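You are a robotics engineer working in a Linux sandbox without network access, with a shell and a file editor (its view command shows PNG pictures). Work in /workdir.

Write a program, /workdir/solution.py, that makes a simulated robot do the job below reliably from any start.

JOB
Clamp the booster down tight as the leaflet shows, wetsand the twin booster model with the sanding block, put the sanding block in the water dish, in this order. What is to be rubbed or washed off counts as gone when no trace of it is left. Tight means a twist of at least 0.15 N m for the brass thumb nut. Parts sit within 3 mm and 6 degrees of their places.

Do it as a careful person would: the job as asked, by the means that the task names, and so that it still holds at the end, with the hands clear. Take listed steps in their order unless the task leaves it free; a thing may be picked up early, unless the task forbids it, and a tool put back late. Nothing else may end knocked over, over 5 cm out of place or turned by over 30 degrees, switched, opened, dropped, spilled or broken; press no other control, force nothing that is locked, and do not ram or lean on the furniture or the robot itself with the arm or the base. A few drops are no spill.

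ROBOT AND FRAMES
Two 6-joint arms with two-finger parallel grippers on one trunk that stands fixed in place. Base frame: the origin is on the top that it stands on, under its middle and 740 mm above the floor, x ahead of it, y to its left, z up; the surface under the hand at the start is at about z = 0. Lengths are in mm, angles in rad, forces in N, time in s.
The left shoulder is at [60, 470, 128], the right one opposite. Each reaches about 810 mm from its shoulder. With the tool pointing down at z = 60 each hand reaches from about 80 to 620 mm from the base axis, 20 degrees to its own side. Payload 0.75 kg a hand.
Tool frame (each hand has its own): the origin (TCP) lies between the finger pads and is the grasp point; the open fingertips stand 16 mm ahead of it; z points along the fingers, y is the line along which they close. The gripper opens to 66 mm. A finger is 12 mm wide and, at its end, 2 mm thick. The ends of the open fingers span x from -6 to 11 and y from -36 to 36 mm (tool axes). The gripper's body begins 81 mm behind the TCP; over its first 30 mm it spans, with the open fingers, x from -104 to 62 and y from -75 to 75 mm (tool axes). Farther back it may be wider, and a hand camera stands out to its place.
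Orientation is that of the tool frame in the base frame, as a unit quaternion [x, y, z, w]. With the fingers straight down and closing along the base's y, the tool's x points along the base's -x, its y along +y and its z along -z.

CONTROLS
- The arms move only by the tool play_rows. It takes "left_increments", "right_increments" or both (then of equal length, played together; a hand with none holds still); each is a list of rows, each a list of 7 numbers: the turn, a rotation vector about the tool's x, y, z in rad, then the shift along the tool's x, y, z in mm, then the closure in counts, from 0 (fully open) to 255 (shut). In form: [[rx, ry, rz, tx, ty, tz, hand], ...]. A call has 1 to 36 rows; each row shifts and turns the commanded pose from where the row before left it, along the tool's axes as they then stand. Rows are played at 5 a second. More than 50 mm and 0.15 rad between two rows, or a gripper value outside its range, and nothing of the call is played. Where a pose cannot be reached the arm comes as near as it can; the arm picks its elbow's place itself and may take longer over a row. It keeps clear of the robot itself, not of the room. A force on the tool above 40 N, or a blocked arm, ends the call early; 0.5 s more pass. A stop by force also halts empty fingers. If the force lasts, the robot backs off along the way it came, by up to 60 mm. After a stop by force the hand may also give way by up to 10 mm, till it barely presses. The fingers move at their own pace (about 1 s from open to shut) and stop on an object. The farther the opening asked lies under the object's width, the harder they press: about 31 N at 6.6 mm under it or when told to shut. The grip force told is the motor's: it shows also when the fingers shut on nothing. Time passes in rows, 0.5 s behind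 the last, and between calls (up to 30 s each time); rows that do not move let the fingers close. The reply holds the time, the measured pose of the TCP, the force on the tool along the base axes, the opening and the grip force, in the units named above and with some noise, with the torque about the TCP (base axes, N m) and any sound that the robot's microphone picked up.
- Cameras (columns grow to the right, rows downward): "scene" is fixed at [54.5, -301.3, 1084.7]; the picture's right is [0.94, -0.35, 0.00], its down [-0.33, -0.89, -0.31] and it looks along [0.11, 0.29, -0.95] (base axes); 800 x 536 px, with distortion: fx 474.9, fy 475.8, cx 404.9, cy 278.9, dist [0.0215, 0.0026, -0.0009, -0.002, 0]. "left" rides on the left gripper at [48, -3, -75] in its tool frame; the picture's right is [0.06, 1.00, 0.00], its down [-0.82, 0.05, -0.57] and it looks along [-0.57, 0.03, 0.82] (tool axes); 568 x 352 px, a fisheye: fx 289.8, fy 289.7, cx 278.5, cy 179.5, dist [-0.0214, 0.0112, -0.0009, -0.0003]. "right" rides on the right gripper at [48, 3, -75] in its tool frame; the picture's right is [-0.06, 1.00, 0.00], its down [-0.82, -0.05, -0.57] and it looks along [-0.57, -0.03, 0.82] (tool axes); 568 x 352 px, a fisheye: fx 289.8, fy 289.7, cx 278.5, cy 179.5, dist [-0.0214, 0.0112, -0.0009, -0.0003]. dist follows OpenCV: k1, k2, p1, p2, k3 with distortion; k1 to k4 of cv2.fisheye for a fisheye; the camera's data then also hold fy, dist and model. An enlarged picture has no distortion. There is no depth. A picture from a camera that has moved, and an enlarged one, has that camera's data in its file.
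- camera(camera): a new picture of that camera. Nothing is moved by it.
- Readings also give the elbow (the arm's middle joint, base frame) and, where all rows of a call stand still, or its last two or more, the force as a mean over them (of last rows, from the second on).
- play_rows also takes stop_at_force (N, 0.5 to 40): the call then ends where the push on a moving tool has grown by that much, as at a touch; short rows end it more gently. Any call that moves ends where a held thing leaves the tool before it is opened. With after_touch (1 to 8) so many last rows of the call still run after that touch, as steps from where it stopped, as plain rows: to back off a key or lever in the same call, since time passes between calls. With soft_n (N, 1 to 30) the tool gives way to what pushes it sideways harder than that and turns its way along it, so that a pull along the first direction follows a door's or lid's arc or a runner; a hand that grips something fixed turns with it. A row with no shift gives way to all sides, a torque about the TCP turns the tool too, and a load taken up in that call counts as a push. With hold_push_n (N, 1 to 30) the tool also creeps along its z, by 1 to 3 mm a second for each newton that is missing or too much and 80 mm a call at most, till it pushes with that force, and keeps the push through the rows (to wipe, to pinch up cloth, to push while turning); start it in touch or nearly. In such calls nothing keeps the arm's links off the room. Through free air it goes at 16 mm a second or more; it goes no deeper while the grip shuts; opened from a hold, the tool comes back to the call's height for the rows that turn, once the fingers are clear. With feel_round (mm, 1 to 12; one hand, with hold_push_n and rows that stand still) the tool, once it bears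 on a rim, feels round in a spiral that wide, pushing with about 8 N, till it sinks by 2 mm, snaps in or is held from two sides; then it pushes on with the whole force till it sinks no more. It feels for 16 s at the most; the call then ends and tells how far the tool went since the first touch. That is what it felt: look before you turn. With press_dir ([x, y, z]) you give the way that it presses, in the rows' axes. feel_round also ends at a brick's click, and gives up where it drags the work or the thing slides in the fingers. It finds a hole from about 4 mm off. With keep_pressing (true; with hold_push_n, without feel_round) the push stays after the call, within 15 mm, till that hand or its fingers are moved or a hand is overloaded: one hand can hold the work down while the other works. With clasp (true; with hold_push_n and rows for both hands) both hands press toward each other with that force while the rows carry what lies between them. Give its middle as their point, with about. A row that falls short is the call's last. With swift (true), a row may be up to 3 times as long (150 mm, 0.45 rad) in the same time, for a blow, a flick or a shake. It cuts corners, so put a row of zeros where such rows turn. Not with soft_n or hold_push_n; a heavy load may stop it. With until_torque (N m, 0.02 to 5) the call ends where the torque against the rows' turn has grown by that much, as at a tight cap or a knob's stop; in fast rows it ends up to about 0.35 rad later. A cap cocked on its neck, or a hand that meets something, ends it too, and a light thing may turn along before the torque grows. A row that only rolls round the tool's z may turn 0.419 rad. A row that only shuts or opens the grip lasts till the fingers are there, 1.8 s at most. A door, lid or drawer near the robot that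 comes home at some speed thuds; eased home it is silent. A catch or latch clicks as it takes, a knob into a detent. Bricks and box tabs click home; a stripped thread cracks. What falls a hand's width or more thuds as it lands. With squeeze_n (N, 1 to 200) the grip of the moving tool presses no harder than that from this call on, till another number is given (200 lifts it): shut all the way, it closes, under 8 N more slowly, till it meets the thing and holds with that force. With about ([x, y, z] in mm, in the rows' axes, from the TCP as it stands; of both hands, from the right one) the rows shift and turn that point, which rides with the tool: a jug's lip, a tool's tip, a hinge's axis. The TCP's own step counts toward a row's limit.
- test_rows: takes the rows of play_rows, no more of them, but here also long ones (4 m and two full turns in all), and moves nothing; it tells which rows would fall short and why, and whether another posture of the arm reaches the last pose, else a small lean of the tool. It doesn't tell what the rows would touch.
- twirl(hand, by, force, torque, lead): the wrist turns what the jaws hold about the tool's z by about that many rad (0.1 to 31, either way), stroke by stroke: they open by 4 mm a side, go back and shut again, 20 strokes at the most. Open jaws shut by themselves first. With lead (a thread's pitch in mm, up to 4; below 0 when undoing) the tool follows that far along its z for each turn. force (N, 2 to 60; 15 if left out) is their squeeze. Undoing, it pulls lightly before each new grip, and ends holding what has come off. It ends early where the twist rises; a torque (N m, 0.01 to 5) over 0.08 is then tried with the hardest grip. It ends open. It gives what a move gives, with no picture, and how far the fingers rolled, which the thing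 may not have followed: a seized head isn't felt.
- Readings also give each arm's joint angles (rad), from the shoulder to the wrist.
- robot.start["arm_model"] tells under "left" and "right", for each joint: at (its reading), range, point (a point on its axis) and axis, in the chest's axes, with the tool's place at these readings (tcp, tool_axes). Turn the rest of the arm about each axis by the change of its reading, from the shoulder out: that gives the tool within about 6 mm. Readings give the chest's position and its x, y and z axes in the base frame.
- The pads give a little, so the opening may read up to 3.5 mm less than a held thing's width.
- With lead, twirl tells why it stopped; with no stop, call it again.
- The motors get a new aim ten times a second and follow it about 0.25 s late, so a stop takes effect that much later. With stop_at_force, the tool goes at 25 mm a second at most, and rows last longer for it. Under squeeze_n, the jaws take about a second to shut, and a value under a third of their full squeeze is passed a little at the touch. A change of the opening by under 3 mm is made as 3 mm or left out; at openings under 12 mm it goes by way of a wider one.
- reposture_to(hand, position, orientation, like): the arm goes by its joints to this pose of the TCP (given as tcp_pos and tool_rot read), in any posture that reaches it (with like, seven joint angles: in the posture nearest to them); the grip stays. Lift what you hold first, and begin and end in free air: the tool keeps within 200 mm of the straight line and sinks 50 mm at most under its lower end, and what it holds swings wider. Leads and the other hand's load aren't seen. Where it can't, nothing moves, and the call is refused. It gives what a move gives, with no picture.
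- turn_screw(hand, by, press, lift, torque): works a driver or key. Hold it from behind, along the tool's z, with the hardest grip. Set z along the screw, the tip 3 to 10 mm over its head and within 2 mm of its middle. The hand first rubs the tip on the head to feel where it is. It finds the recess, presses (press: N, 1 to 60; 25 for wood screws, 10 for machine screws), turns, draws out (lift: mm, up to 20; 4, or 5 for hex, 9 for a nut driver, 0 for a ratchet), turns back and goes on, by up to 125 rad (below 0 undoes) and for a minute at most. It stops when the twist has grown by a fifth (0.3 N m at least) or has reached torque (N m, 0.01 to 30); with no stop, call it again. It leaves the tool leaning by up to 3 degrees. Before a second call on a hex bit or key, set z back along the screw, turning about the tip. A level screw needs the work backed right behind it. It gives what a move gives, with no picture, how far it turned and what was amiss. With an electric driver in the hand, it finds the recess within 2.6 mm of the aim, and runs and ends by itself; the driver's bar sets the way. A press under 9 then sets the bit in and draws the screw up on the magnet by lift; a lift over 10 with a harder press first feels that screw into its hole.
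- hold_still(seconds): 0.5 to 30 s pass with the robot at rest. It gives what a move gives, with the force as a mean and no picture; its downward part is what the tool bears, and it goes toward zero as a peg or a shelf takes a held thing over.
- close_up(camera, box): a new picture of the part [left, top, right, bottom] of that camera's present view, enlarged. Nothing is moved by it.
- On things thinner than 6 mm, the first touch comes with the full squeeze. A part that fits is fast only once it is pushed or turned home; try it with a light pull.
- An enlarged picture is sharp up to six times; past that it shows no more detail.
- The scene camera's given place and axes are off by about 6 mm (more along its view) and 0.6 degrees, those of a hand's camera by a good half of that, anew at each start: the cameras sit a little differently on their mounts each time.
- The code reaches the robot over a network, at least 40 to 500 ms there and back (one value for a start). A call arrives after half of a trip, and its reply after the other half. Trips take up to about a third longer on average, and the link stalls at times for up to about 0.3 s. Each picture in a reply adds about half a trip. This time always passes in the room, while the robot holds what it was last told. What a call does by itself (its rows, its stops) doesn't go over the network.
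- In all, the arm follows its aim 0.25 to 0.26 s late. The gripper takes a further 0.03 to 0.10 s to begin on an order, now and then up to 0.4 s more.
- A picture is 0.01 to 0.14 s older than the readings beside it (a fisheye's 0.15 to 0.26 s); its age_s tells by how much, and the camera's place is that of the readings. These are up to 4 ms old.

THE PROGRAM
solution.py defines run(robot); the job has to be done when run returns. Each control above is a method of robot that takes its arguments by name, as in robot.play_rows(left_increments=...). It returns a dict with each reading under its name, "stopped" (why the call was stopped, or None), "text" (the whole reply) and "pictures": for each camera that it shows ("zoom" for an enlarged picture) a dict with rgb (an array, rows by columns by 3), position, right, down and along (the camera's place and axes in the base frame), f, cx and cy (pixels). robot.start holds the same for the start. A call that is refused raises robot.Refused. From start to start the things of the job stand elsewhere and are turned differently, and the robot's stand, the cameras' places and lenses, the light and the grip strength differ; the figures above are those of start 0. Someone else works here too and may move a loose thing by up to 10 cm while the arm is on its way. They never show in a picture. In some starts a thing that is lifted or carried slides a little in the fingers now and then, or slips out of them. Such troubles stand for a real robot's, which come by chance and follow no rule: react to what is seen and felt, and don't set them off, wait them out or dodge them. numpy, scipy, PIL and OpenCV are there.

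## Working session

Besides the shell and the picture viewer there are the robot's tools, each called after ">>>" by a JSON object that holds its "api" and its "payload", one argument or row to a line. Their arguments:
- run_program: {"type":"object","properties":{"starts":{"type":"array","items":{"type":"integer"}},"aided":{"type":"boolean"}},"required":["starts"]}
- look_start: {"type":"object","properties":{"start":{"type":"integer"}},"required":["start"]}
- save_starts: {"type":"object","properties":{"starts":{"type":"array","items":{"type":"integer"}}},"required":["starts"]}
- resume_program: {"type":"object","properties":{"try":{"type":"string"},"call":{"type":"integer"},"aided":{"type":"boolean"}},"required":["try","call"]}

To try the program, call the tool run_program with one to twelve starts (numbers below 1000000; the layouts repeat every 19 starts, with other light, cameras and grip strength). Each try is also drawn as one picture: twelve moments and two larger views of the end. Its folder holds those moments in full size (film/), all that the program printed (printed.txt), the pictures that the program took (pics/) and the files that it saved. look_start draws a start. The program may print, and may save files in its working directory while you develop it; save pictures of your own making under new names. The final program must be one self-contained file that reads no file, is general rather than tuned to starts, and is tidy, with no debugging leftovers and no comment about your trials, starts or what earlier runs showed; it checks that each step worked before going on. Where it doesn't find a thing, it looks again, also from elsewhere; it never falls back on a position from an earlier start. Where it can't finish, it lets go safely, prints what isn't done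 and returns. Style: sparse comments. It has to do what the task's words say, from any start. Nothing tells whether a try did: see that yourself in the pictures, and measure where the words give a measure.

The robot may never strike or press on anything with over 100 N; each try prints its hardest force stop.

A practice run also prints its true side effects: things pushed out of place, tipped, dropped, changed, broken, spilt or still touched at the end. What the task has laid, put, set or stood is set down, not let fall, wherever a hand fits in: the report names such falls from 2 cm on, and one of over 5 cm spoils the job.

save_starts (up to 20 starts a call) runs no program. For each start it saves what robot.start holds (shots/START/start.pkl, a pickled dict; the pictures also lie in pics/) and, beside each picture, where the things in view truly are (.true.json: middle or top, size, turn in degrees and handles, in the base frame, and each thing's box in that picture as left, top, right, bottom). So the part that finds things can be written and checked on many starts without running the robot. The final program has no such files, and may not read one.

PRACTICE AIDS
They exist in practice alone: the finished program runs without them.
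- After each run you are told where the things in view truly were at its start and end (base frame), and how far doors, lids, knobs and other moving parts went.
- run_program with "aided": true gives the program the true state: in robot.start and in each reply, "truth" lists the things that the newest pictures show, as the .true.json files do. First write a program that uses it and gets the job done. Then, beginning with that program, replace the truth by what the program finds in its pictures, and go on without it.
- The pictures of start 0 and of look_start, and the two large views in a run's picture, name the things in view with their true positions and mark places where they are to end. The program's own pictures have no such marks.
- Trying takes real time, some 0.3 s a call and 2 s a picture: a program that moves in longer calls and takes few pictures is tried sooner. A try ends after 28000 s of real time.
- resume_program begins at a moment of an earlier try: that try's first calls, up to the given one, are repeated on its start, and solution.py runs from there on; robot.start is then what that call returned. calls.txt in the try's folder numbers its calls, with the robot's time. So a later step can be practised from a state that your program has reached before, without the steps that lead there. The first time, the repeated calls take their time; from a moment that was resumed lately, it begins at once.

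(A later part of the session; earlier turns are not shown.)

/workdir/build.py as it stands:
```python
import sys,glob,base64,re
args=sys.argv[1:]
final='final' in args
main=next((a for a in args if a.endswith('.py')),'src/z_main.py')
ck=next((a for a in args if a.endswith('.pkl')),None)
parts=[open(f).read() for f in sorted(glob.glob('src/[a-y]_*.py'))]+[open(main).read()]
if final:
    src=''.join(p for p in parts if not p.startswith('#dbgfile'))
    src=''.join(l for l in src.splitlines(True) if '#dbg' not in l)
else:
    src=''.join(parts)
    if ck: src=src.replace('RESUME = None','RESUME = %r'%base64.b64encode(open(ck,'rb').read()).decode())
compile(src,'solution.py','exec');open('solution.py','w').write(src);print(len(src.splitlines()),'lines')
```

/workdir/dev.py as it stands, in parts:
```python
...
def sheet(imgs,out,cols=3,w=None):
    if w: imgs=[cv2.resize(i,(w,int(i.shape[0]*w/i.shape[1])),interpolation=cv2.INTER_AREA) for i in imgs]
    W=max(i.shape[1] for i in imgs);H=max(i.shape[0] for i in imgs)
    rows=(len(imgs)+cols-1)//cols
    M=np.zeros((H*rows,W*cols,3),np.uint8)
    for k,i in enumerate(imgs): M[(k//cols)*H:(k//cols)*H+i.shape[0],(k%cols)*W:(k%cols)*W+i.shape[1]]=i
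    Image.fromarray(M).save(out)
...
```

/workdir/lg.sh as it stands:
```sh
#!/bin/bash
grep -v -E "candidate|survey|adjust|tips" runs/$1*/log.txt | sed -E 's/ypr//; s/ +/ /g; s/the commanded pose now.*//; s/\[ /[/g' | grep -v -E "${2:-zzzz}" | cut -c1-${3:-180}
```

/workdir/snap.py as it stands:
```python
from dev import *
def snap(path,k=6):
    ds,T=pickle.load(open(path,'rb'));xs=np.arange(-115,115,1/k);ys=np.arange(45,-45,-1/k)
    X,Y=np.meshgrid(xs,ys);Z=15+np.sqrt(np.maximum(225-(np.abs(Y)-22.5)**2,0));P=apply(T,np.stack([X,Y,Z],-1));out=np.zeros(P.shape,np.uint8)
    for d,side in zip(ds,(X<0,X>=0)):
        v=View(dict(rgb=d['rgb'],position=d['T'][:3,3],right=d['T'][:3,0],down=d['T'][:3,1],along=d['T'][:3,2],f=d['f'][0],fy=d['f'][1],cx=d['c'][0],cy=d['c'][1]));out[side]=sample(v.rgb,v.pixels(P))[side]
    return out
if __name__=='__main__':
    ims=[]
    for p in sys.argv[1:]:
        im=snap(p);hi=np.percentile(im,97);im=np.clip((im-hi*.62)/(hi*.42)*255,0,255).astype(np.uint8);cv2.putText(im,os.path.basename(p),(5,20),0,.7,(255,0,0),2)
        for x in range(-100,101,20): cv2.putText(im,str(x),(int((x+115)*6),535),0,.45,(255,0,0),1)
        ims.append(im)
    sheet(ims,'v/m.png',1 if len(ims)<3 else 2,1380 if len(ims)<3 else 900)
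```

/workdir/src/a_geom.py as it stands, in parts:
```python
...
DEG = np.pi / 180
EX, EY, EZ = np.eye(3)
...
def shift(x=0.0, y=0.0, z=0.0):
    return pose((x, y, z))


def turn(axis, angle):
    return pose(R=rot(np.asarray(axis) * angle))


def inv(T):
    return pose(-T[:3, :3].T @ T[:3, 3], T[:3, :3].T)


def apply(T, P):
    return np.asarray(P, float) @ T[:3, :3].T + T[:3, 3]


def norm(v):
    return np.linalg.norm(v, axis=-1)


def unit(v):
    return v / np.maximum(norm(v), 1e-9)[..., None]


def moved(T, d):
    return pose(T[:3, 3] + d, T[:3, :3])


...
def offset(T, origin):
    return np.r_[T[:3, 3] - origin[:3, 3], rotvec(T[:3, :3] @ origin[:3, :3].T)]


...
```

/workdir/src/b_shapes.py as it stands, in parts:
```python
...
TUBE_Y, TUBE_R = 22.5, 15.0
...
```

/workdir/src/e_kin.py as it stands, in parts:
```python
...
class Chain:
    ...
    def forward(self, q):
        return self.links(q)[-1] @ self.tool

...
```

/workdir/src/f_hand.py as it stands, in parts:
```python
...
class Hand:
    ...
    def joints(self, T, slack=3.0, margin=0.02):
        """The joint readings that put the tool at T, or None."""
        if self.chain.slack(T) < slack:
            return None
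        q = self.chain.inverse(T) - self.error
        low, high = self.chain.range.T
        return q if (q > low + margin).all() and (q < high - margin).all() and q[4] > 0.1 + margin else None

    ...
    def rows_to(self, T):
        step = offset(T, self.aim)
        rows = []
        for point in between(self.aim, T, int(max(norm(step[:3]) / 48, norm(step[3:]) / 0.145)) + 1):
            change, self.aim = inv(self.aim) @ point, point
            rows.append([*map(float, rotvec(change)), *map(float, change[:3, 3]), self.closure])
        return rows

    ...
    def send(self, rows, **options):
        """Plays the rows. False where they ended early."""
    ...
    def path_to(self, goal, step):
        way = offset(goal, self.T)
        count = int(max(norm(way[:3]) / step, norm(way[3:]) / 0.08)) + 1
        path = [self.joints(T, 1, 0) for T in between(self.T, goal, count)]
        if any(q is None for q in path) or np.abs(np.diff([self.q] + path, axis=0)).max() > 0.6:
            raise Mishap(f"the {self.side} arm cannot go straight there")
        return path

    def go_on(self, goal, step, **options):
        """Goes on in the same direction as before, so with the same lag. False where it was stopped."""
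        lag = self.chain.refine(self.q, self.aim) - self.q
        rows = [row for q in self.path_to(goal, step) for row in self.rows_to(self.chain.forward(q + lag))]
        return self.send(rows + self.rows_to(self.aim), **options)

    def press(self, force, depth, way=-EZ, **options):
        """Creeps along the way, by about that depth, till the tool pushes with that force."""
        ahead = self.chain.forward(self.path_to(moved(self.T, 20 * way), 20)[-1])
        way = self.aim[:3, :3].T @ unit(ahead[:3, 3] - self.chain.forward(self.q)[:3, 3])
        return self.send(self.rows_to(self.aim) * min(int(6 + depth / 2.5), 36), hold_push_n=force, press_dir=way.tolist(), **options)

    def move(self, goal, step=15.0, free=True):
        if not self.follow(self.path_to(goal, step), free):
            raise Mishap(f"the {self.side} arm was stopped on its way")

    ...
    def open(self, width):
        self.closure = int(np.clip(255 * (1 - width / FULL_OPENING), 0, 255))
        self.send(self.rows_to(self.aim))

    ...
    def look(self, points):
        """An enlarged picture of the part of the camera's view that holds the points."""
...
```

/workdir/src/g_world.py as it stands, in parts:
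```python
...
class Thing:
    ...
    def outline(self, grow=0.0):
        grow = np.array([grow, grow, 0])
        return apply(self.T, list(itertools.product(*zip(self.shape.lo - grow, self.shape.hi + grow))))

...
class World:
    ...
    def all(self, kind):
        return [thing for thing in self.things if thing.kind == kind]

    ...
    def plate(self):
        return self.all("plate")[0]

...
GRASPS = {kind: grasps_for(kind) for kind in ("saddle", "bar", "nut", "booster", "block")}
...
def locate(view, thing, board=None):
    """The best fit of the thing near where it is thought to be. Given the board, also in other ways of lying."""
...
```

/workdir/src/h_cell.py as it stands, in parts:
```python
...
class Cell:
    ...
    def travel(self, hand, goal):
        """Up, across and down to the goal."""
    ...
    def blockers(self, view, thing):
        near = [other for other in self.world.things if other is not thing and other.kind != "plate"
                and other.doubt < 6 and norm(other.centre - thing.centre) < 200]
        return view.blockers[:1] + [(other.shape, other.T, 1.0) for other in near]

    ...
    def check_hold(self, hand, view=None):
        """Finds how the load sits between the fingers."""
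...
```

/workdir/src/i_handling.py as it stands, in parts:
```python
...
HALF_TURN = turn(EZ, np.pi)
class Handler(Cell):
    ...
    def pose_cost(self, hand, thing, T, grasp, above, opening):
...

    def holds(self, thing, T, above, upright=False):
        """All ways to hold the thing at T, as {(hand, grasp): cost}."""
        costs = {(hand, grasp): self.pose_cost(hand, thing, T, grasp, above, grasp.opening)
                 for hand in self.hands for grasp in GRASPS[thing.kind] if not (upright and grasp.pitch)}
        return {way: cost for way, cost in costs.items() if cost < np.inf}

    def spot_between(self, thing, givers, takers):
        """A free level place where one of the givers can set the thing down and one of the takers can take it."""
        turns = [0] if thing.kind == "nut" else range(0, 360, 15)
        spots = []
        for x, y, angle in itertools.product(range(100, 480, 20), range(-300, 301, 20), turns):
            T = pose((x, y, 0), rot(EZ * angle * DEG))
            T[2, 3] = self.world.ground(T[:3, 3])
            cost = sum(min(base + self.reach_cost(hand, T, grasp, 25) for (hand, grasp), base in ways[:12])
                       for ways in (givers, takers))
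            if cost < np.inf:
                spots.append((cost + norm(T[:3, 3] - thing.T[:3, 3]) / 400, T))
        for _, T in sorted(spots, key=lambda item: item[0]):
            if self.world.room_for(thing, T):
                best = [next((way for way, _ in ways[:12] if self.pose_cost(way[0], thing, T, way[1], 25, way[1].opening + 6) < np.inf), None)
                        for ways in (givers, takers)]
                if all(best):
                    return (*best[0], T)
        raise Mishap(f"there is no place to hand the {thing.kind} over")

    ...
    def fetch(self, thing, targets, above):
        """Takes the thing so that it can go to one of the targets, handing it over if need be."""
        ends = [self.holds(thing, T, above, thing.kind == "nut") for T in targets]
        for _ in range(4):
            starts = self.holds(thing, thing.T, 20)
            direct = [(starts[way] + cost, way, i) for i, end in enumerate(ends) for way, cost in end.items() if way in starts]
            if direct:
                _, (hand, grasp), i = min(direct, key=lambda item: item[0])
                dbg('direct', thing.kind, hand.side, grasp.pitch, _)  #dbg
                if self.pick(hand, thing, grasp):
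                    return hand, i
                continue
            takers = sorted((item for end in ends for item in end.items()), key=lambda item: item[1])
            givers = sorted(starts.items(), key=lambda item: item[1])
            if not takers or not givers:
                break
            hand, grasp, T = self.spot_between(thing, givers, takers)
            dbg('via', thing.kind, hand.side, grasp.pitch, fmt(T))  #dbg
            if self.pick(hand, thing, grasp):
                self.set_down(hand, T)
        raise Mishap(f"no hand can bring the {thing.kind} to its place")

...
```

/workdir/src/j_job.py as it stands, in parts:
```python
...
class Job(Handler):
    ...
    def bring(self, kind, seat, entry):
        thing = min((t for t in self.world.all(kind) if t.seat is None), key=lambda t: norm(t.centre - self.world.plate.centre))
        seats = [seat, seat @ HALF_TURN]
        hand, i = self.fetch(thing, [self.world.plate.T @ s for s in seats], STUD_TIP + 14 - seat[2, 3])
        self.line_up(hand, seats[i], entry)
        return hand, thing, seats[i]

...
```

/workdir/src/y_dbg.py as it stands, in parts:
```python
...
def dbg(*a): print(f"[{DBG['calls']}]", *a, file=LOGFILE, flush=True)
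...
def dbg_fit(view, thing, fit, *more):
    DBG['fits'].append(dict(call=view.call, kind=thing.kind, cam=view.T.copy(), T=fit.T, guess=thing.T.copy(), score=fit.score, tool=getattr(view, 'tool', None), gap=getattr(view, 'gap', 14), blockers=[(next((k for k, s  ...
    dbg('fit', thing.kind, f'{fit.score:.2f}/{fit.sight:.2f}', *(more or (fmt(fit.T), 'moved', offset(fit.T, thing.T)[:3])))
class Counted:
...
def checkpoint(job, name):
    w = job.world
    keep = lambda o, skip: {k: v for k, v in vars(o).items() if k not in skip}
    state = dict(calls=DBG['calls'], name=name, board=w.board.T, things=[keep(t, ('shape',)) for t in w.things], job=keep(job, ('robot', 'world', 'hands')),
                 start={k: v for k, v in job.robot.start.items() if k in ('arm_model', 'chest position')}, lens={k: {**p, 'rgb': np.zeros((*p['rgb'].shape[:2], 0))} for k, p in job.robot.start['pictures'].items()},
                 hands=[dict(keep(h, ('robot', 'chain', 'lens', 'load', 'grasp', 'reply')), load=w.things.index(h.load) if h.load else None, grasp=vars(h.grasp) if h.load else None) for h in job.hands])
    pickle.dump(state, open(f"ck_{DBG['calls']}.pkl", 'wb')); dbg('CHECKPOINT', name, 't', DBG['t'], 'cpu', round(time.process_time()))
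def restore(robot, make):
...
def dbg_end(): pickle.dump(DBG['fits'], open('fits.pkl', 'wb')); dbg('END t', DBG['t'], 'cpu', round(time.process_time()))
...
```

```bash
cd /workdir && cat dev.py; cat runs/024*/printed.txt | head -30; tail -12 runs/024*/log.txt | cut -c1-2500; python snap.py runs/024_start1/snap_before.pkl; cat start0/pics/000_scene.json | head -40; ls start0/pics; ls shots | head -50
```

```text
import json,glob,os,sys,pickle,time
import numpy as np
from PIL import Image
np.set_printoptions(precision=2,suppress=True,linewidth=200)
def load_src(pattern='/workdir/src/[a-y]_*.py'):
    src=''.join(open(f).read() for f in sorted(glob.glob(pattern))).replace("open('log.txt', 'w')","__import__('sys').stdout")
    g={'__name__':'sol'}
    exec(compile(src,'sol','exec'),g)
    return g
globals().update({k:v for k,v in load_src().items() if not k.startswith('__')})
def loadpic(path):
    j=json.load(open(path.replace('.png','.json')))
    j['rgb']=np.array(Image.open(path).convert('RGB'))
    return j
def V(run,n):
    return View(loadpic(glob.glob(f'/workdir/runs/{run}*/pics/{n:03d}_*.png')[0]))
def draw(view,items,k=1,img=None):
    img=cv2.resize(view.rgb,None,fx=k,fy=k,interpolation=cv2.INTER_CUBIC) if img is None else img
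    cols=[(255,0,0),(0,255,0),(255,0,255),(0,255,255),(255,255,0)]
    for i,(shape,T) in enumerate(items):
        P,t,w=edge_points(view,shape,T,700)
        for u in view.pixels(apply(T,P)):
            x,y=np.round((u+.5)*k-.5).astype(int)
            img[max(y,0):y+1+(k>1),max(x,0):x+1+(k>1)]=cols[i%5]
    return img
def sheet(imgs,out,cols=3,w=None):
    if w: imgs=[cv2.resize(i,(w,int(i.shape[0]*w/i.shape[1])),interpolation=cv2.INTER_AREA) for i in imgs]
    W=max(i.shape[1] for i in imgs);H=max(i.shape[0] for i in imgs)
    rows=(len(imgs)+cols-1)//cols
    M=np.zeros((H*rows,W*cols,3),np.uint8)
    for k,i in enumerate(imgs): M[(k//cols)*H:(k//cols)*H+i.shape[0],(k%cols)*W:(k%cols)*W+i.shape[1]]=i
    Image.fromarray(M).save(out)
def rectify(view,T,o,ex,ey,xr,yr,k=10,grid=5):
    xs=np.arange(xr[0],xr[1],1/k);ys=np.arange(yr[1],yr[0],-1/k)
    P=np.array(o,float)+xs[None,:,None]*np.array(ex)+ys[:,None,None]*np.array(ey)
    im=sample(view.rgb,view.pixels(apply(T,P))).copy()
    for x in range(int(np.ceil(xr[0]/grid))*grid,int(xr[1]),grid):
        c=int(round((x-xr[0])*k));im[::4,c]=(255,0,0)
        if x%(2*grid)==0: cv2.putText(im,str(x),(c+2,12),0,.4,(255,0,0),1)
    for y in range(int(np.floor(yr[1]/grid))*grid,int(yr[0]),-grid):
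        c=int(round((yr[1]-y)*k));im[min(c,len(im)-1),::4]=(255,0,0)
        if y%(2*grid)==0: cv2.putText(im,str(y),(2,c-2),0,.4,(255,0,0),1)
    return im
def fmt(T):
    return f"p={T[:3,3]} ypr={Rotation.from_matrix(T[:3,:3]).as_euler('ZYX',degrees=True)}"
def plot(series,w=300,h=200,xr=None,yr=None,title='',line=False):
    im=np.full((h,w,3),255,np.uint8)
    X=np.concatenate([np.asarray(s[0],float) for s in series]);Y=np.concatenate([np.asarray(s[1],float) for s in series])
    xr=xr or (X.min(),X.max()+1e-9);yr=yr or (Y.min(),Y.max()+1e-9)
    px=lambda x,y:(int(8+(x-xr[0])/(xr[1]-xr[0])*(w-16)),int(h-8-(y-yr[0])/(yr[1]-yr[0])*(h-24)))
    cv2.line(im,px(xr[0],0),px(xr[1],0),(200,200,200));cv2.line(im,px(0,yr[0]),px(0,yr[1]),(200,200,200))
    cols=[(220,0,0),(0,150,0),(0,0,220),(200,0,200),(0,160,160),(0,0,0)]
    for k,s in enumerate(series):
        P=[px(x,y) for x,y in zip(s[0],s[1])]
        for p in P: cv2.circle(im,p,2,cols[k%6],-1)
        if line:
            for a,b in zip(P,P[1:]): cv2.line(im,a,b,cols[k%6])
    cv2.putText(im,f'{title} x{xr[0]:.3g}..{xr[1]:.3g} y{yr[0]:.3g}..{yr[1]:.3g}',(2,11),0,.36,(0,0,0));cv2.rectangle(im,(0,0),(w-1,h-1),(0,0,0))
    return im
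def rundir(run): return glob.glob(f'/workdir/runs/{run}*')[0]
def zoomfile(run,call):
    calls=[int(l.split()[0]) for l in open(rundir(run)+'/calls.txt') if 'close_up' in l]
    files=sorted(glob.glob(rundir(run)+'/pics/*_zoom.png'),key=lambda p:int(os.path.basename(p).split('_')[0]))
    return dict(zip(calls[::-1],files[::-1]))[call]
def fitview(run,f):
    v=View(loadpic(zoomfile(run,f['call'])));v.T=f['cam'];v.tool=f['tool']
    v.blockers=[(SHAPES[k] if k else finger_shape(f.get('gap',14)),T,1.) for k,T in f['blockers']]
    return v
def fits_of(run): return pickle.load(open(rundir(run)+'/fits.pkl','rb'))
[556] twirl [ 368.2 -154.2  108.9] 39.3 1197.5 {'stopped': None, 't': 1197.5, 'fingers rolled': 10.664, 'strokes': 9}
[557] twirl [ 368.2 -155.4  106.5] 65.8 1272.3 {'stopped': None, 't': 1272.3, 'fingers rolled': 15.882, 'strokes': 6}
[558] twirl [ 362.  -159.2  105.8] 66.0 1363.5 {'stopped': 'the twist at the wrist rose to the torque asked for', 't': 1363.5, 'fingers rolled': 13.806, 'strokes': 7}
[559] opened [-0.3  0.3  0. ]
[560] resynced [-0.1  0.1 -0. ]
[561] rose [-0.4 -0.2 -2.8]
[562] rose [-0.5  0.5 -0.5]
[563] fit nut 0.76/0.80 seat [0.9 0.2 0.1 0.6 0.3 0.1]
[563] CHECKPOINT seat8 t 1368.4 cpu 11
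[567] [{'name': 'cradle plate', 'centre': [274.0, -155.0, 51.0], 'size': [260.0, 110.0, 88.0], 'yaw': 2.0, 'tilt': 1, 'foot_top_z': [5.0, 96.0]}, {'name': 'twin booster model', 'centre': [274.0, -156.0, 52.0], 'size': [222.0, 75.0, 33.0], 'yaw': -178.0, 'tilt': 1, 'foot_top_z': [34.0, 69.0]}, {'name': 'blue saddle', 'centre': [275.0, -156.0, 33.0], 'size': [14.0, 84.0, 21.0], 'yaw': -178.0, 'tilt': 1, 'foot_top_z': [23.0, 44.0]}, {'name': 'blue saddle', 'centre': [181.0, -158.0, 32.0], 'size': [14.0, 84.0, 21.0], 'yaw': -178.0, 'tilt': 1, 'foot_top_z': [22.0, 43.0]}, {'name': 'blue saddle', 'centre': [369.0, -153.0, 34.0], 'size': [14.0, 84.0, 21.0], 'yaw': -178.0, 'tilt': 1, 'foot_top_z': [24.0, 45.0]}, {'name': 'orange clamp bar', 'centre': [181.0, -158.0, 68.0], 'size': [14.0, 84.0, 22.0], 'yaw': 1.0, 'tilt': 1, 'foot_top_z': [56.0, 79.0]}, {'name': 'orange clamp bar', 'centre': [369.0, -153.0, 70.0], 'size': [14.0, 84.0, 22.0], 'yaw': 2.0, 'tilt': 1, 'foot_top_z': [59.0, 81.0]}, {'name': 'brass thumb nut', 'centre': [180.0, -158.0, 86.0], 'size': [26.0, 26.0, 15.0], 'yaw': 167.0, 'tilt': 1, 'foot_top_z': [78.0, 94.0]}, {'name': 'brass thumb nut', 'centre': [368.0, -152.0, 88.0], 'size': [26.0, 26.0, 15.0], 'yaw': 102.0, 'tilt': 1, 'foot_top_z': [80.0, 96.0]}, {'name': 'sanding block', 'centre': [120.0, -261.0, 12.0], 'size': [44.0, 28.0, 24.0], 'yaw': 139.0, 'tilt': 0, 'foot_top_z': [0.0, 24.0]}, {'name': 'wet dish', 'top': [260.0, -376.0, 13.0], 'size': [70.0, 70.0], 'yaw': -22.0}, {'name': 'water dish', 'centre': [260.0, -376.0, 24.0], 'size': [108.0, 105.0, 32.0], 'yaw': -22.0, 'tilt': 0, 'foot_top_z': [8.0, 41.0]}, {'name': 'folded blue t-shirt', 'centre': [387.0, 540.0, 31.0], 'size': [189.0, 229.0, 21.0], 'yaw': -89.0, 'tilt': 0, 'foot_top_z': [21.0, 42.0]}, {'name':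 'folded blue t-shirt', 'centre': [397.0, 544.0, 10.0], 'size': [189.0, 229.0, 21.0], 'yaw': -91.0, 'tilt': 0, 'foot_top_z': [-2.0, 22.0]}]
[569] CHECKPOINT parked t 1374.4 cpu 11
[569] END t 1374.4 cpu 11
{"position": [54.5, -301.3, 1084.7], "right": [0.9383, -0.3457, 0.0], "down": [-0.3283, -0.891, -0.3137], "along": [0.1084, 0.2943, -0.9495], "f": 474.9, "cx": 404.9, "cy": 278.9, "fy": 475.8, "dist": [0.0215, 0.0026, -0.0009, -0.002, 0], "model": "radial", "age_s": 0.073}000_left.json
000_left.png
000_right.json
000_right.png
000_scene.json
000_scene.png
0
1
10
11
12
13
14
15
16
17
18
19
2
20
21
3
38
39
4
40
5
6
7
8
9
```

View /workdir/start0/pics/000_scene.png

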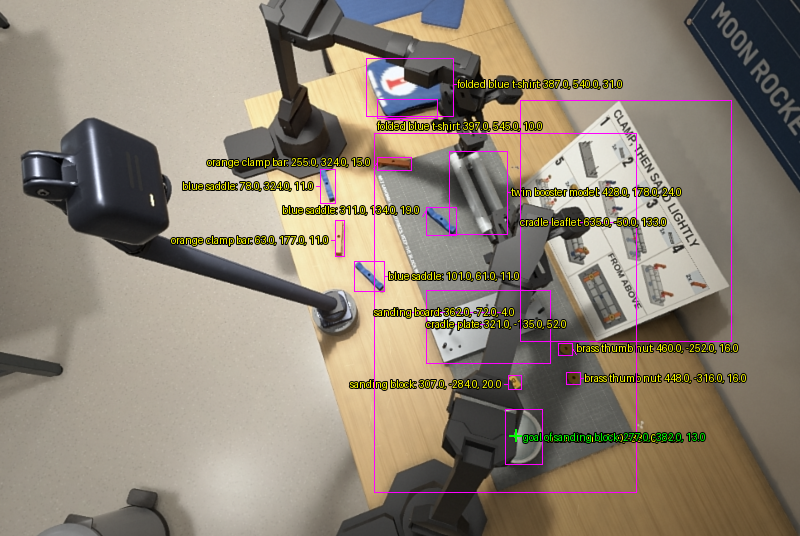

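View /workdir/v/m.png

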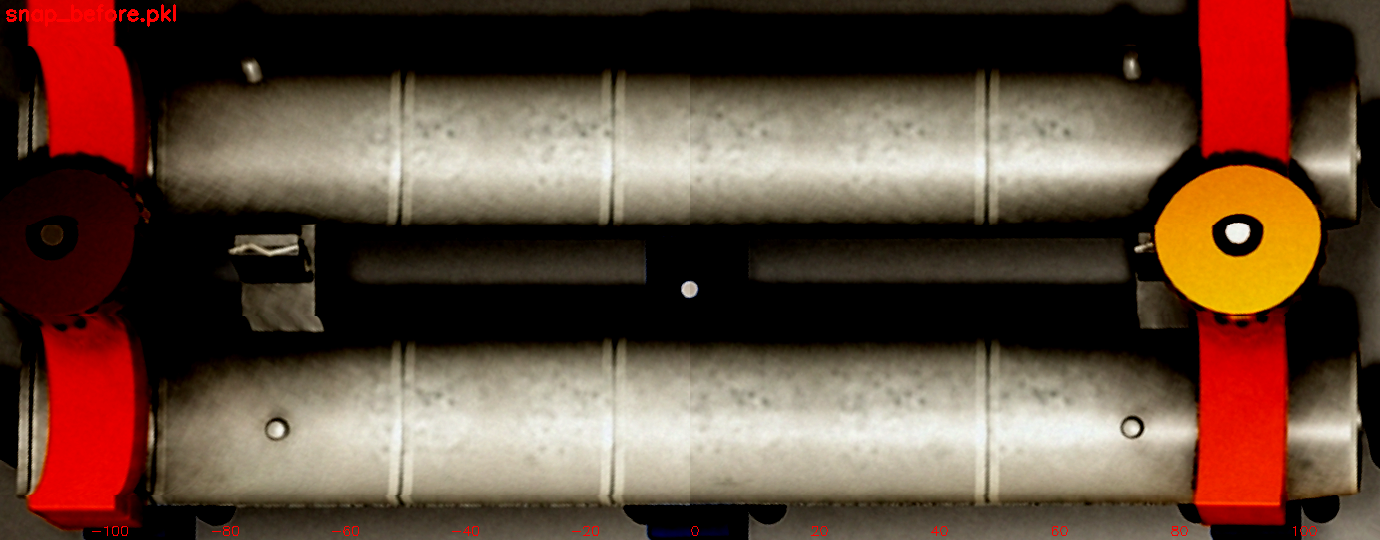

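```bash
cd /workdir && ls runs/024*/pics | tail -8; tail -12 runs/024*/calls.txt | cut -c1-200; python - <<'E'
import json
for s in (1,2):
    d=json.load(open(sorted(__import__('glob').glob(f'shots/{s}/**/*scene*.true.json',recursive=True))[0]))
    for t in (d if isinstance(d,list) else d.get('things',d)): 
        if any(k in t['name'] for k in ('boost','block','dish')): print(t)
E
```

```text
621_zoom.json
621_zoom.png
625_scene.json
625_scene.png
626_zoom.json
626_zoom.png
627_zoom.json
627_zoom.png
558 1363.5 s twirl
559 1364.5 s play_rows
560 1365.2 s reposture_to
561 1366.6 s play_rows
562 1368.4 s play_rows
563 1368.4 s close_up
564 1369.6 s play_rows
565 1373.4 s play_rows
566 1374.4 s play_rows
567 1374.4 s camera
568 1374.5 s close_up
569 1374.6 s close_up
{'name': 'twin booster model', 'centre': [425.0, 200.0, 24.0], 'size': [222.0, 75.0, 33.0], 'yaw': -90.0, 'tilt': 0, 'foot_top_z': [8.0, 41.0], 'box': [191, 212, 302, 287]}
{'name': 'sanding block', 'centre': [120.0, -261.0, 12.0], 'size': [44.0, 28.0, 24.0], 'yaw': 139.0, 'tilt': 0, 'foot_top_z': [0.0, 24.0], 'box': [530, 281, 551, 308]}
{'name': 'wet dish', 'top': [260.0, -376.0, 13.0], 'size': [70.0, 70.0], 'yaw': -22.0}
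{'name': 'water dish', 'centre': [260.0, -376.0, 24.0], 'size': [108.0, 105.0, 32.0], 'yaw': -22.0, 'tilt': 0, 'foot_top_z': [8.0, 41.0], 'box': [534, 184, 593, 230]}
{'name': 'twin booster model', 'centre': [375.0, 250.0, 24.0], 'size': [222.0, 75.0, 33.0], 'yaw': -90.0, 'tilt': 0, 'foot_top_z': [8.0, 41.0], 'box': [350, 71, 448, 165]}
{'name': 'sanding block', 'centre': [126.0, -190.0, 16.0], 'size': [44.0, 28.0, 24.0], 'yaw': 165.0, 'tilt': 11, 'foot_top_z': [0.0, 32.0], 'box': [435, 350, 463, 374]}
{'name': 'wet dish', 'top': [196.0, -303.0, 13.0], 'size': [70.0, 70.0], 'yaw': -177.0}
{'name': 'water dish', 'centre': [196.0, -303.0, 24.0], 'size': [108.0, 105.0, 32.0], 'yaw': -177.0, 'tilt': 0, 'foot_top_z': [8.0, 41.0], 'box': [492, 355, 540, 415]}
```

```bash
cd /workdir && python - <<'E'
import json,glob,numpy as np
for s in range(19):
    d=json.load(open(sorted(glob.glob(f'shots/{s}/**/*scene*.true.json',recursive=True))[0]))
    d=d if isinstance(d,list) else d.get('things',d)
    g=lambda n:[t for t in d if t['name']==n]
    out=f'{s:2d}'
    for n in ('cradle plate','water dish','sanding block'):
        for t in g(n): out+=f" | {n[-5:]} {t['centre'][0]:4.0f},{t['centre'][1]:5.0f},{t['centre'][2]:3.0f} yaw{t['yaw']:5.0f} t{t['tilt']:2d}"
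    p=g('cradle plate')[0];a=np.radians(p['yaw']);c=np.array(p['centre'][:2])
    pts=np.array([c+x*np.array([np.cos(a),np.sin(a)])+y*np.array([-np.sin(a),np.cos(a)]) for x in (-45,45) for y in (-22,22)])
    out+=f"  R:{np.linalg.norm(pts-[60,-470],axis=1).max():.0f} L:{np.linalg.norm(pts-[60,470],axis=1).max():.0f}"
    for t in g('water dish'): out+=f" dishR {np.linalg.norm(np.array(t['centre'][:2])-[60,-470]):.0f} dishL {np.linalg.norm(np.array(t['centre'][:2])-[60,470]):.0f}"
    for t in g('sanding block'): out+=f" blR {np.linalg.norm(np.array(t['centre'][:2])-[60,-470]):.0f}"
    print(out)
E
```

```text
 0 | plate  321, -135, 52 yaw    0 t 0 |  dish  277, -382, 24 yaw  -90 t 0 | block  307, -284, 20 yaw   13 t 0  R:470 L:698 dishR 234 dishL 879 blR 309
 1 | plate  275, -152, 51 yaw    1 t 1 |  dish  260, -376, 24 yaw  -22 t 0 | block  120, -261, 12 yaw  139 t 0  R:428 L:694 dishR 221 dishL 869 blR 217
 2 | plate  260,    0, 52 yaw  -90 t 0 |  dish  196, -303, 24 yaw -177 t 0 | block  126, -190, 16 yaw  165 t11  R:561 L:561 dishR 215 dishL 785 blR 288
 3 | plate  313, -120, 52 yaw -172 t 0 |  dish  284, -408, 24 yaw -135 t 0 | block  182, -282, 17 yaw   65 t24  R:479 L:676 dishR 232 dishL 906 blR 224
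 4 | plate  250,  -13, 52 yaw -157 t 0 |  dish  211, -312, 24 yaw  -15 t 0 | block  137, -207, 17 yaw  -73 t15  R:543 L:544 dishR 219 dishL 796 blR 274
 5 | plate  294,  -62, 52 yaw  -90 t 0 |  dish  125, -276, 16 yaw  -29 t 0 | block  236, -361, 20 yaw  -17 t 0  R:520 L:631 dishR 205 dishL 749 blR 207
 6 | plate  281, -225, 51 yaw -171 t 1 |  dish  275, -460, 24 yaw  -90 t 0 | block   70, -287, 12 yaw   52 t 0  R:379 L:759 dishR 215 dishL 955 blR 183
 7 | plate  310, -150, 52 yaw  -90 t 0 |  dish  158, -295, 20 yaw  -95 t 5 | block  311, -380, 20 yaw -129 t 0  R:455 L:718 dishR 201 dishL 771 blR 267
 8 | plate  316,  -88, 52 yaw   21 t 0 |  dish  308, -370, 24 yaw  -13 t 0 | block  217, -253, 20 yaw -107 t 0  R:509 L:640 dishR 267 dishL 876 blR 268
 9 | plate  317,  -89, 52 yaw  151 t 0 |  dish  254, -364, 24 yaw  -76 t 0 | block  137, -261, 12 yaw   23 t 0  R:487 L:665 dishR 221 dishL 856 blR 223
10 | plate  271,  -73, 52 yaw   27 t 0 |  dish  260, -347, 24 yaw  -91 t 0 | block  274, -231, 20 yaw  -30 t 0  R:499 L:610 dishR 235 dishL 841 blR 321
11 | plate  308, -132, 52 yaw  -90 t 0 |  dish  100, -243, 16 yaw -147 t 0 | block  319, -319, 20 yaw   -4 t 0  R:469 L:701 dishR 230 dishL 714 blR 300
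12 | plate  274, -123, 51 yaw  168 t 1 |  dish  256, -368, 24 yaw -173 t 0 | block  325, -245, 20 yaw -175 t 0  R:445 L:673 dishR 221 dishL 861 blR 348
13 | plate  310,    0, 52 yaw  -90 t 0 |  dish  238, -262, 24 yaw  140 t 0 | block  191,   96, 18 yaw  -49 t15  R:582 L:582 dishR 274 dishL 753 blR 581
14 | plate  269,  -61, 52 yaw -149 t 0 |  dish  216, -325, 24 yaw   84 t 0 | block  316, -265, 20 yaw  159 t 0  R:509 L:601 dishR 213 dishL 810 blR 328
15 | plate  296,  -70, 52 yaw  -90 t 0 |  dish  166, -295, 21 yaw  163 t 6 | block  185, -164, 17 yaw  -33 t12  R:514 L:639 dishR 205 dishL 772 blR 331
16 | plate  288,  -71, 51 yaw  167 t 1 |  dish  275, -360, 24 yaw  -90 t 0 | block  177,   69, 16 yaw  145 t10  R:495 L:632 dishR 242 dishL 857 blR 552
17 | plate  310,  -50, 52 yaw  -90 t 0 |  dish  165, -256, 21 yaw  177 t 6 | block  269, -257, 20 yaw  106 t 0  R:539 L:627 dishR 238 dishL 734 blR 298
18 | plate  310,  -50, 52 yaw  -90 t 0 |  dish   82, -163, 16 yaw   21 t 0 | block  269, -378, 20 yaw   72 t 0  R:539 L:627 dishR 308 dishL 633 blR 228
```

```bash
cd /workdir && python - <<'E'
import re
p='src/f_hand.py';s=open(p).read()
old=s[s.index("    def press(self"):s.index("    def move(self")]
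new='''    def pressing(self, force, way):
        """The options of a call that pushes along the way with that force."""
        ahead = self.chain.forward(self.path_to(moved(self.T, 20 * way), 20)[-1])
        way = self.aim[:3, :3].T @ unit(ahead[:3, 3] - self.chain.forward(self.q)[:3, 3])
        return dict(hold_push_n=force, press_dir=way.tolist())

    def press(self, force, depth, way=-EZ, **options):
        """Creeps along the way, by about that depth, till the tool pushes with that force."""
        return self.send(self.rows_to(self.aim) * min(int(6 + depth / 2.5), 36), **self.pressing(force, way), **options)

'''
s=s.replace(old,new);open(p,'w').write(s)
p='src/i_handling.py';s=open(p).read()
old=s[s.index("    def holds(self"):s.index("    def spot_between")]
new='''    def holds(self, thing, poses, above, upright=False):
        """All ways to hold the thing at each of the poses, as {(hand, grasp): cost}."""
        costs = {(hand, grasp): max(self.pose_cost(hand, thing, T, grasp, above, grasp.opening) for T in poses)
                 for hand in self.hands for grasp in GRASPS[thing.kind] if not (upright and grasp.pitch)}
        return {way: cost for way, cost in costs.items() if cost < np.inf}

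'''
s=s.replace(old,new)
s=s.replace('''"""Takes the thing so that it can go to one of the targets, handing it over if need be."""
        ends = [self.holds(thing, T, above, thing.kind == "nut") for T in targets]''','''"""Takes the thing so that it can go to all poses of one of the targets, handing it over if need be."""
        ends = [self.holds(thing, poses, above, thing.kind == "nut") for poses in targets]''')
s=s.replace("starts = self.holds(thing, thing.T, 20)","starts = self.holds(thing, [thing.T], 20)")
open(p,'w').write(s)
p='src/j_job.py';s=open(p).read()
s=s.replace("[self.world.plate.T @ s for s in seats]","[[self.world.plate.T @ s] for s in seats]")
open(p,'w').write(s)
E
cat > exp4.py <<'E'
def on_tube(c, x, y, roll=0.0):
    return c.world.all('booster')[0].T @ shift(0, y, TUBE_R) @ turn(EX, roll*DEG) @ shift(x, 0, TUBE_R)
def dip(c, hand):
    dish=c.world.all('dish')[0]
    def spot():
        now=hand.T@hand.hold
        opts=[dish.T@shift(z=5)@turn(EZ,a*DEG) for a in range(0,360,15)]
        opts=[T for T in opts if hand.joints(moved(T@inv(hand.hold),70*EZ),7,0.1) is not None]
        return min(opts,key=lambda T:abs(hand.joints(moved(T@inv(hand.hold),70*EZ))[5]-hand.q[5]))
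    T=spot()
    c.travel(hand,moved(T@inv(hand.hold),70*EZ))
    view=hand.look(dish.outline(dish.doubt));view.blockers.append((hand.load.shape,view.tool@hand.hold,1.0))
    fit=locate(view,dish);dbg_fit(view,dish,fit)
    if fit.score>0.45: dish.T,dish.doubt=fit.T,3.0
    T=spot()
    hand.move(moved(T@inv(hand.hold),3*EZ),10)
    dbg('dipped',(hand.T@hand.hold)[:3,3],hand.force)
    c.robot.hold_still(seconds=1)
    hand.look(dish.outline(5))
    hand.move(moved(T@inv(hand.hold),45*EZ),10)
SN=[]
def views(c,hand,name,y):
    b=c.world.all('booster')[0];out=[]
    c.travel(hand,moved(on_tube(c,0,np.sign(y)*75)@c.flip@inv(hand.hold),60*EZ))
    for x in (-35,35):
        v=hand.look(apply(b.T,list(itertools.product((x-38,x+38),(y-10,y+10),(30,)))));out.append(v)
    pickle.dump(([dict(rgb=v.rgb,T=v.T,f=v.f,c=v.c) for v in out],b.T),open(f'snap_{name}.pkl','wb'))
def strokes(c,hand,y,n,force,roll=0):
    tool=lambda x:on_tube(c,x,y,roll)@c.flip@inv(hand.hold)
    c.travel(hand,moved(tool(0),25*EZ));hand.move(moved(tool(0),5*EZ),5)
    down=-on_tube(c,0,y,roll)[:3,2]
    hand.press(force,8,down)
    rel=lambda:offset(inv(on_tube(c,0,y,roll))@hand.T@hand.hold@inv(c.flip),np.eye(4))*[1,1,1,57,57,57]
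    dbg('touch',rel())
    for k in range(n):
        x=(40,-40)[k%2]
        goal=moved(tool(x),-down*rel()[2])
        hand.go_on(goal,10,**hand.pressing(force,down))
        dbg('stroke',x,rel(),hand.force)
    hand.move(moved(hand.T,20*EZ),7,free=False)
    c.check_hold(hand)
def run(robot):
    robot=Counted(robot)
    try:
        c=restore(robot,Job)
        block=c.world.all('block')[0]
        flips=[np.eye(4),HALF_TURN]
        if not any(h.load for h in c.hands):
            hand,i=c.fetch(block,[[on_tube(c,x,y)@f for x in (-42,42) for y in (-TUBE_Y,TUBE_Y)] for f in flips],30)
            c.flip=flips[i];checkpoint(c,'block')
        hand=next(h for h in c.hands if h.load)
        y=TUBE_Y
        views(c,hand,'a0',y)
        dip(c,hand);checkpoint(c,'dipped')
        for k in range(1,4):
            strokes(c,hand,y,2,3)
            views(c,hand,f'a{k}',y)
        checkpoint(c,'some')
    finally: dbg_end()
E
python build.py exp4.py runs/024_start1/ck_569.pkl
```

```text
1636 lines
```

>>> {"api": "resume_program", "payload": {
  "try": "024_start1",
  "call": 569,
  "aided": true
}}

```text
start 1: the program ran to its end; ended at 1467 s after 75 calls; force stops 0; side effects: wet block is still touched; picture: runs/025_start1/film.png
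truly, at the start (base frame, mm): cradle plate middle [275.0, -152.0, 51.0], turned 1.0 degrees; twin booster model middle [425.0, 200.0, 24.0], turned -90.0 degrees; blue saddle middle [242.0, 98.0, 19.0], turned -47.0 degrees; blue saddle middle [265.0, 174.0, 19.0], turned -89.0 degrees; blue saddle middle [272.0, 239.0, 19.0], turned -153.0 degrees; orange clamp bar middle [155.0, 215.0, 11.0], turned -32.0 degrees; orange clamp bar middle [243.0, 351.0, 15.0], turned 36.0 degrees; brass thumb nut middle [487.0, 4.0, 16.0], turned -114.0 degrees; brass thumb nut middle [425.0, -386.0, 16.0], turned -151.0 degrees; sanding block middle [120.0, -261.0, 12.0], turned 139.0 degrees; wet dish top [260.0, -376.0, 13.0], turned -22.0 degrees; sanding board middle [360.0, -50.0, 4.0], turned -90.0 degrees; water dish middle [260.0, -376.0, 24.0], turned -22.0 degrees; cradle leaflet middle [635.0, -50.0, 133.0], turned -90.0 degrees
truly, at the end (base frame, mm): cradle plate middle [275.0, -155.0, 51.0], turned 2.0 degrees; twin booster model middle [274.0, -156.0, 52.0], turned -178.0 degrees; blue saddle middle [275.0, -156.0, 33.0], turned -178.0 degrees; blue saddle middle [181.0, -158.0, 32.0], turned -178.0 degrees; blue saddle middle [369.0, -153.0, 34.0], turned -178.0 degrees; orange clamp bar middle [181.0, -158.0, 68.0], turned 1.0 degrees; orange clamp bar middle [369.0, -152.0, 70.0], turned 2.0 degrees; brass thumb nut middle [180.0, -158.0, 86.0], turned 167.0 degrees; brass thumb nut middle [368.0, -152.0, 88.0], turned 102.0 degrees; sanding block middle [273.0, -232.0, 140.0], turned -179.0 degrees; wet dish top [260.0, -376.0, 13.0], turned -22.0 degrees; water dish middle [260.0, -376.0, 24.0], turned -22.0 degrees; folded blue t-shirt middle [387.0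, 540.0, 31.0], turned -89.0 degrees; folded blue t-shirt middle [397.0, 544.0, 10.0], turned -91.0 degrees; sanding board middle [360.0, -50.0, 4.0], turned -90.0 degrees; cradle leaflet middle [635.0, -50.0, 133.0], turned -90.0 degrees
```

```bash
cd /workdir && ./lg.sh 025 zzz 220; cat runs/025*/printed.txt; python snap.py runs/025*/snap_a*.pkl; ls runs/025*/pics | grep png | tail -20 | tr '\n' ' '
```

```text
[569] direct block right 0 0.0
[574] fit block 0.77/0.66 [121. -260.7 -1.2] [139.1 0.1 -0.1] moved [1.5 -0.1 -1.4]
[576] fit block 0.74/0.67 [120.9 -259.7 -0.6] [139.1 -0.3 -0. ] moved [-0.2 1.2 -0.6]
[579] settle 1 [0.2 0.3 0.9 -0.2 -0.2 0. ]
[580] r {'stop_at_force': 12} at [118.9 -257.5 26.9] f [0.2, 1.5, 2.7] gap 45.0 
[583] shut 25.7 32.6 [-0.4 -1.1 -0.4]
[586] fit block 0.66/0.51 hold [-3.1 -0.2 -0.4 -0.1 -14. -0. ]
[586] CHECKPOINT block t 1398.9 cpu 3
[595] fit dish 0.68/0.56 [261.1 -376.8 10.3] [0.8 0.3 -0. ] moved [0.3 2.5 1.8]
[596] dipped [260.5 -378.5 17.2] [-2.8, -0.2, 9.3]
[599] CHECKPOINT dipped t 1413.5 cpu 3
[604] r {'hold_push_n': 3} at [268.2 -178. 94.3] f [0.1, -0.1, 6.1] gap 25.7 
[604] touch [-0.7 -1.4 3.4 -0.1 0.1 -0.1]
[605] r {'hold_push_n': 3} at [235.9 -180. 94.1] f [5.7, 4.6, 4.1] gap 25.7 
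[605] stroke 40 [31.5 -0.2 4.1 -0.3 0.5 -0.9] [5.7, 4.6, 4.1]
[606] r {'hold_push_n': 3} at [292.3 -176.7 92.9] f [-5.5, -3.1, 3.5] gap 25.7 
[606] stroke -40 [-24.5 -2.1 1.3 0.4 -0.7 1.5] [-5.5, -3.1, 3.5]
[608] fit block 0.64/0.52 hold [-3.2 -0.7 -1.2 0.2 -14.1 0.2]
[619] r {'hold_push_n': 3} at [268. -178.6 93. ] f [-0.2, -0.5, 1.8] gap 25.7 
[619] touch [-0.2 -1.3 2.9 -0.1 0. 0.1]
[620] r {'hold_push_n': 3} at [237.5 -180.3 92.9] f [6.8, 4.7, 5.8] gap 25.7 
[620] stroke 40 [30.1 -0.3 3.6 -0.3 0.7 -0.9] [6.8, 4.7, 5.8]
[621] r {'hold_push_n': 3} at [290.6 -178.4 92. ] f [-7.3, -6.1, 7.5] gap 25.7 
[621] stroke -40 [-22.5 -0.9 1.2 0.4 -0.7 1.9] [-7.3, -6.1, 7.5]
[623] fit block 0.68/0.52 hold [-3.3 -0.8 -1.7 0.2 -14.2 0. ]
[634] r {'hold_push_n': 3} at [267.8 -180.2 91.7] f [0.7, -0.1, 2.8] gap 25.7 
[634] touch [0.2 0.2 2.1 -0.3 -0. 0.1]
[635] r {'hold_push_n': 3} at [238. -180.8 91.7] f [6.3, 4.1, 5.4] gap 25.7 
[635] stroke 40 [29.7 0.3 2.9 0. 0.8 -1.1] [6.3, 4.1, 5.4]
[636] r {'hold_push_n': 3} at [291.5 -176.4 90.9] f [-5.8, -4.6, 3.8] gap 25.7 
[636] stroke -40 [-23.2 -2.9 0.6 0.3 -0.8 1.4] [-5.8, -4.6, 3.8]
[638] fit block 0.69/0.52 hold [-3.2 0.6 -1.1 0.1 -8.8 -0.2]
[644] CHECKPOINT some t 1466.8 cpu 4
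[644] END t 1466.8 cpu 4
628_zoom.png 633_zoom.png 635_zoom.png 645_zoom.png 649_zoom.png 650_zoom.png 654_zoom.png 657_zoom.png 667_zoom.png 672_zoom.png 673_zoom.png 683_zoom.png 688_zoom.png 689_zoom.png 698_zoom.png 703_zoom.png 704_zoom.png 
```

View /workdir/v/m.png

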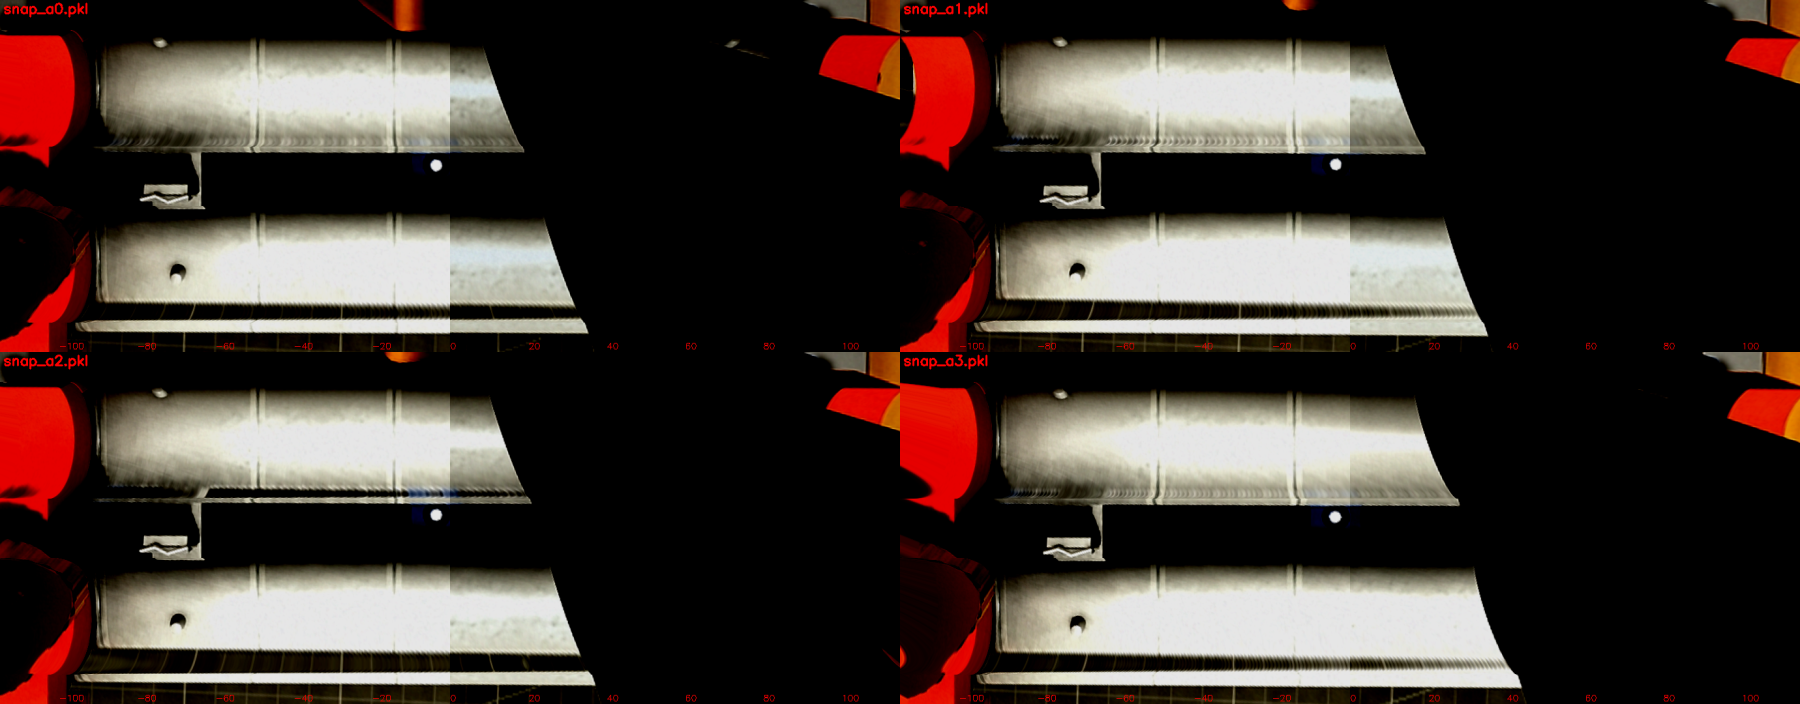

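```bash
cd /workdir && python - <<'E'
from dev import *
fs=sorted(glob.glob('runs/025*/pics/*_zoom.png'))
ims=[]
for n in (635,645,654,657,649,650,703,704,698):
    im=np.array(Image.open(f'runs/025_start1/pics/{n}_zoom.png').convert('RGB'));cv2.putText(im,str(n),(5,25),0,1,(255,0,0),2);ims.append(im);print(n,im.shape)
sheet(ims,'v/m.png',3,640)
E
```

```text
635 (568, 568, 3)
645 (568, 568, 3)
654 (568, 568, 3)
657 (568, 568, 3)
649 (568, 568, 3)
650 (568, 568, 3)
703 (568, 568, 3)
704 (568, 568, 3)
698 (568, 568, 3)
```

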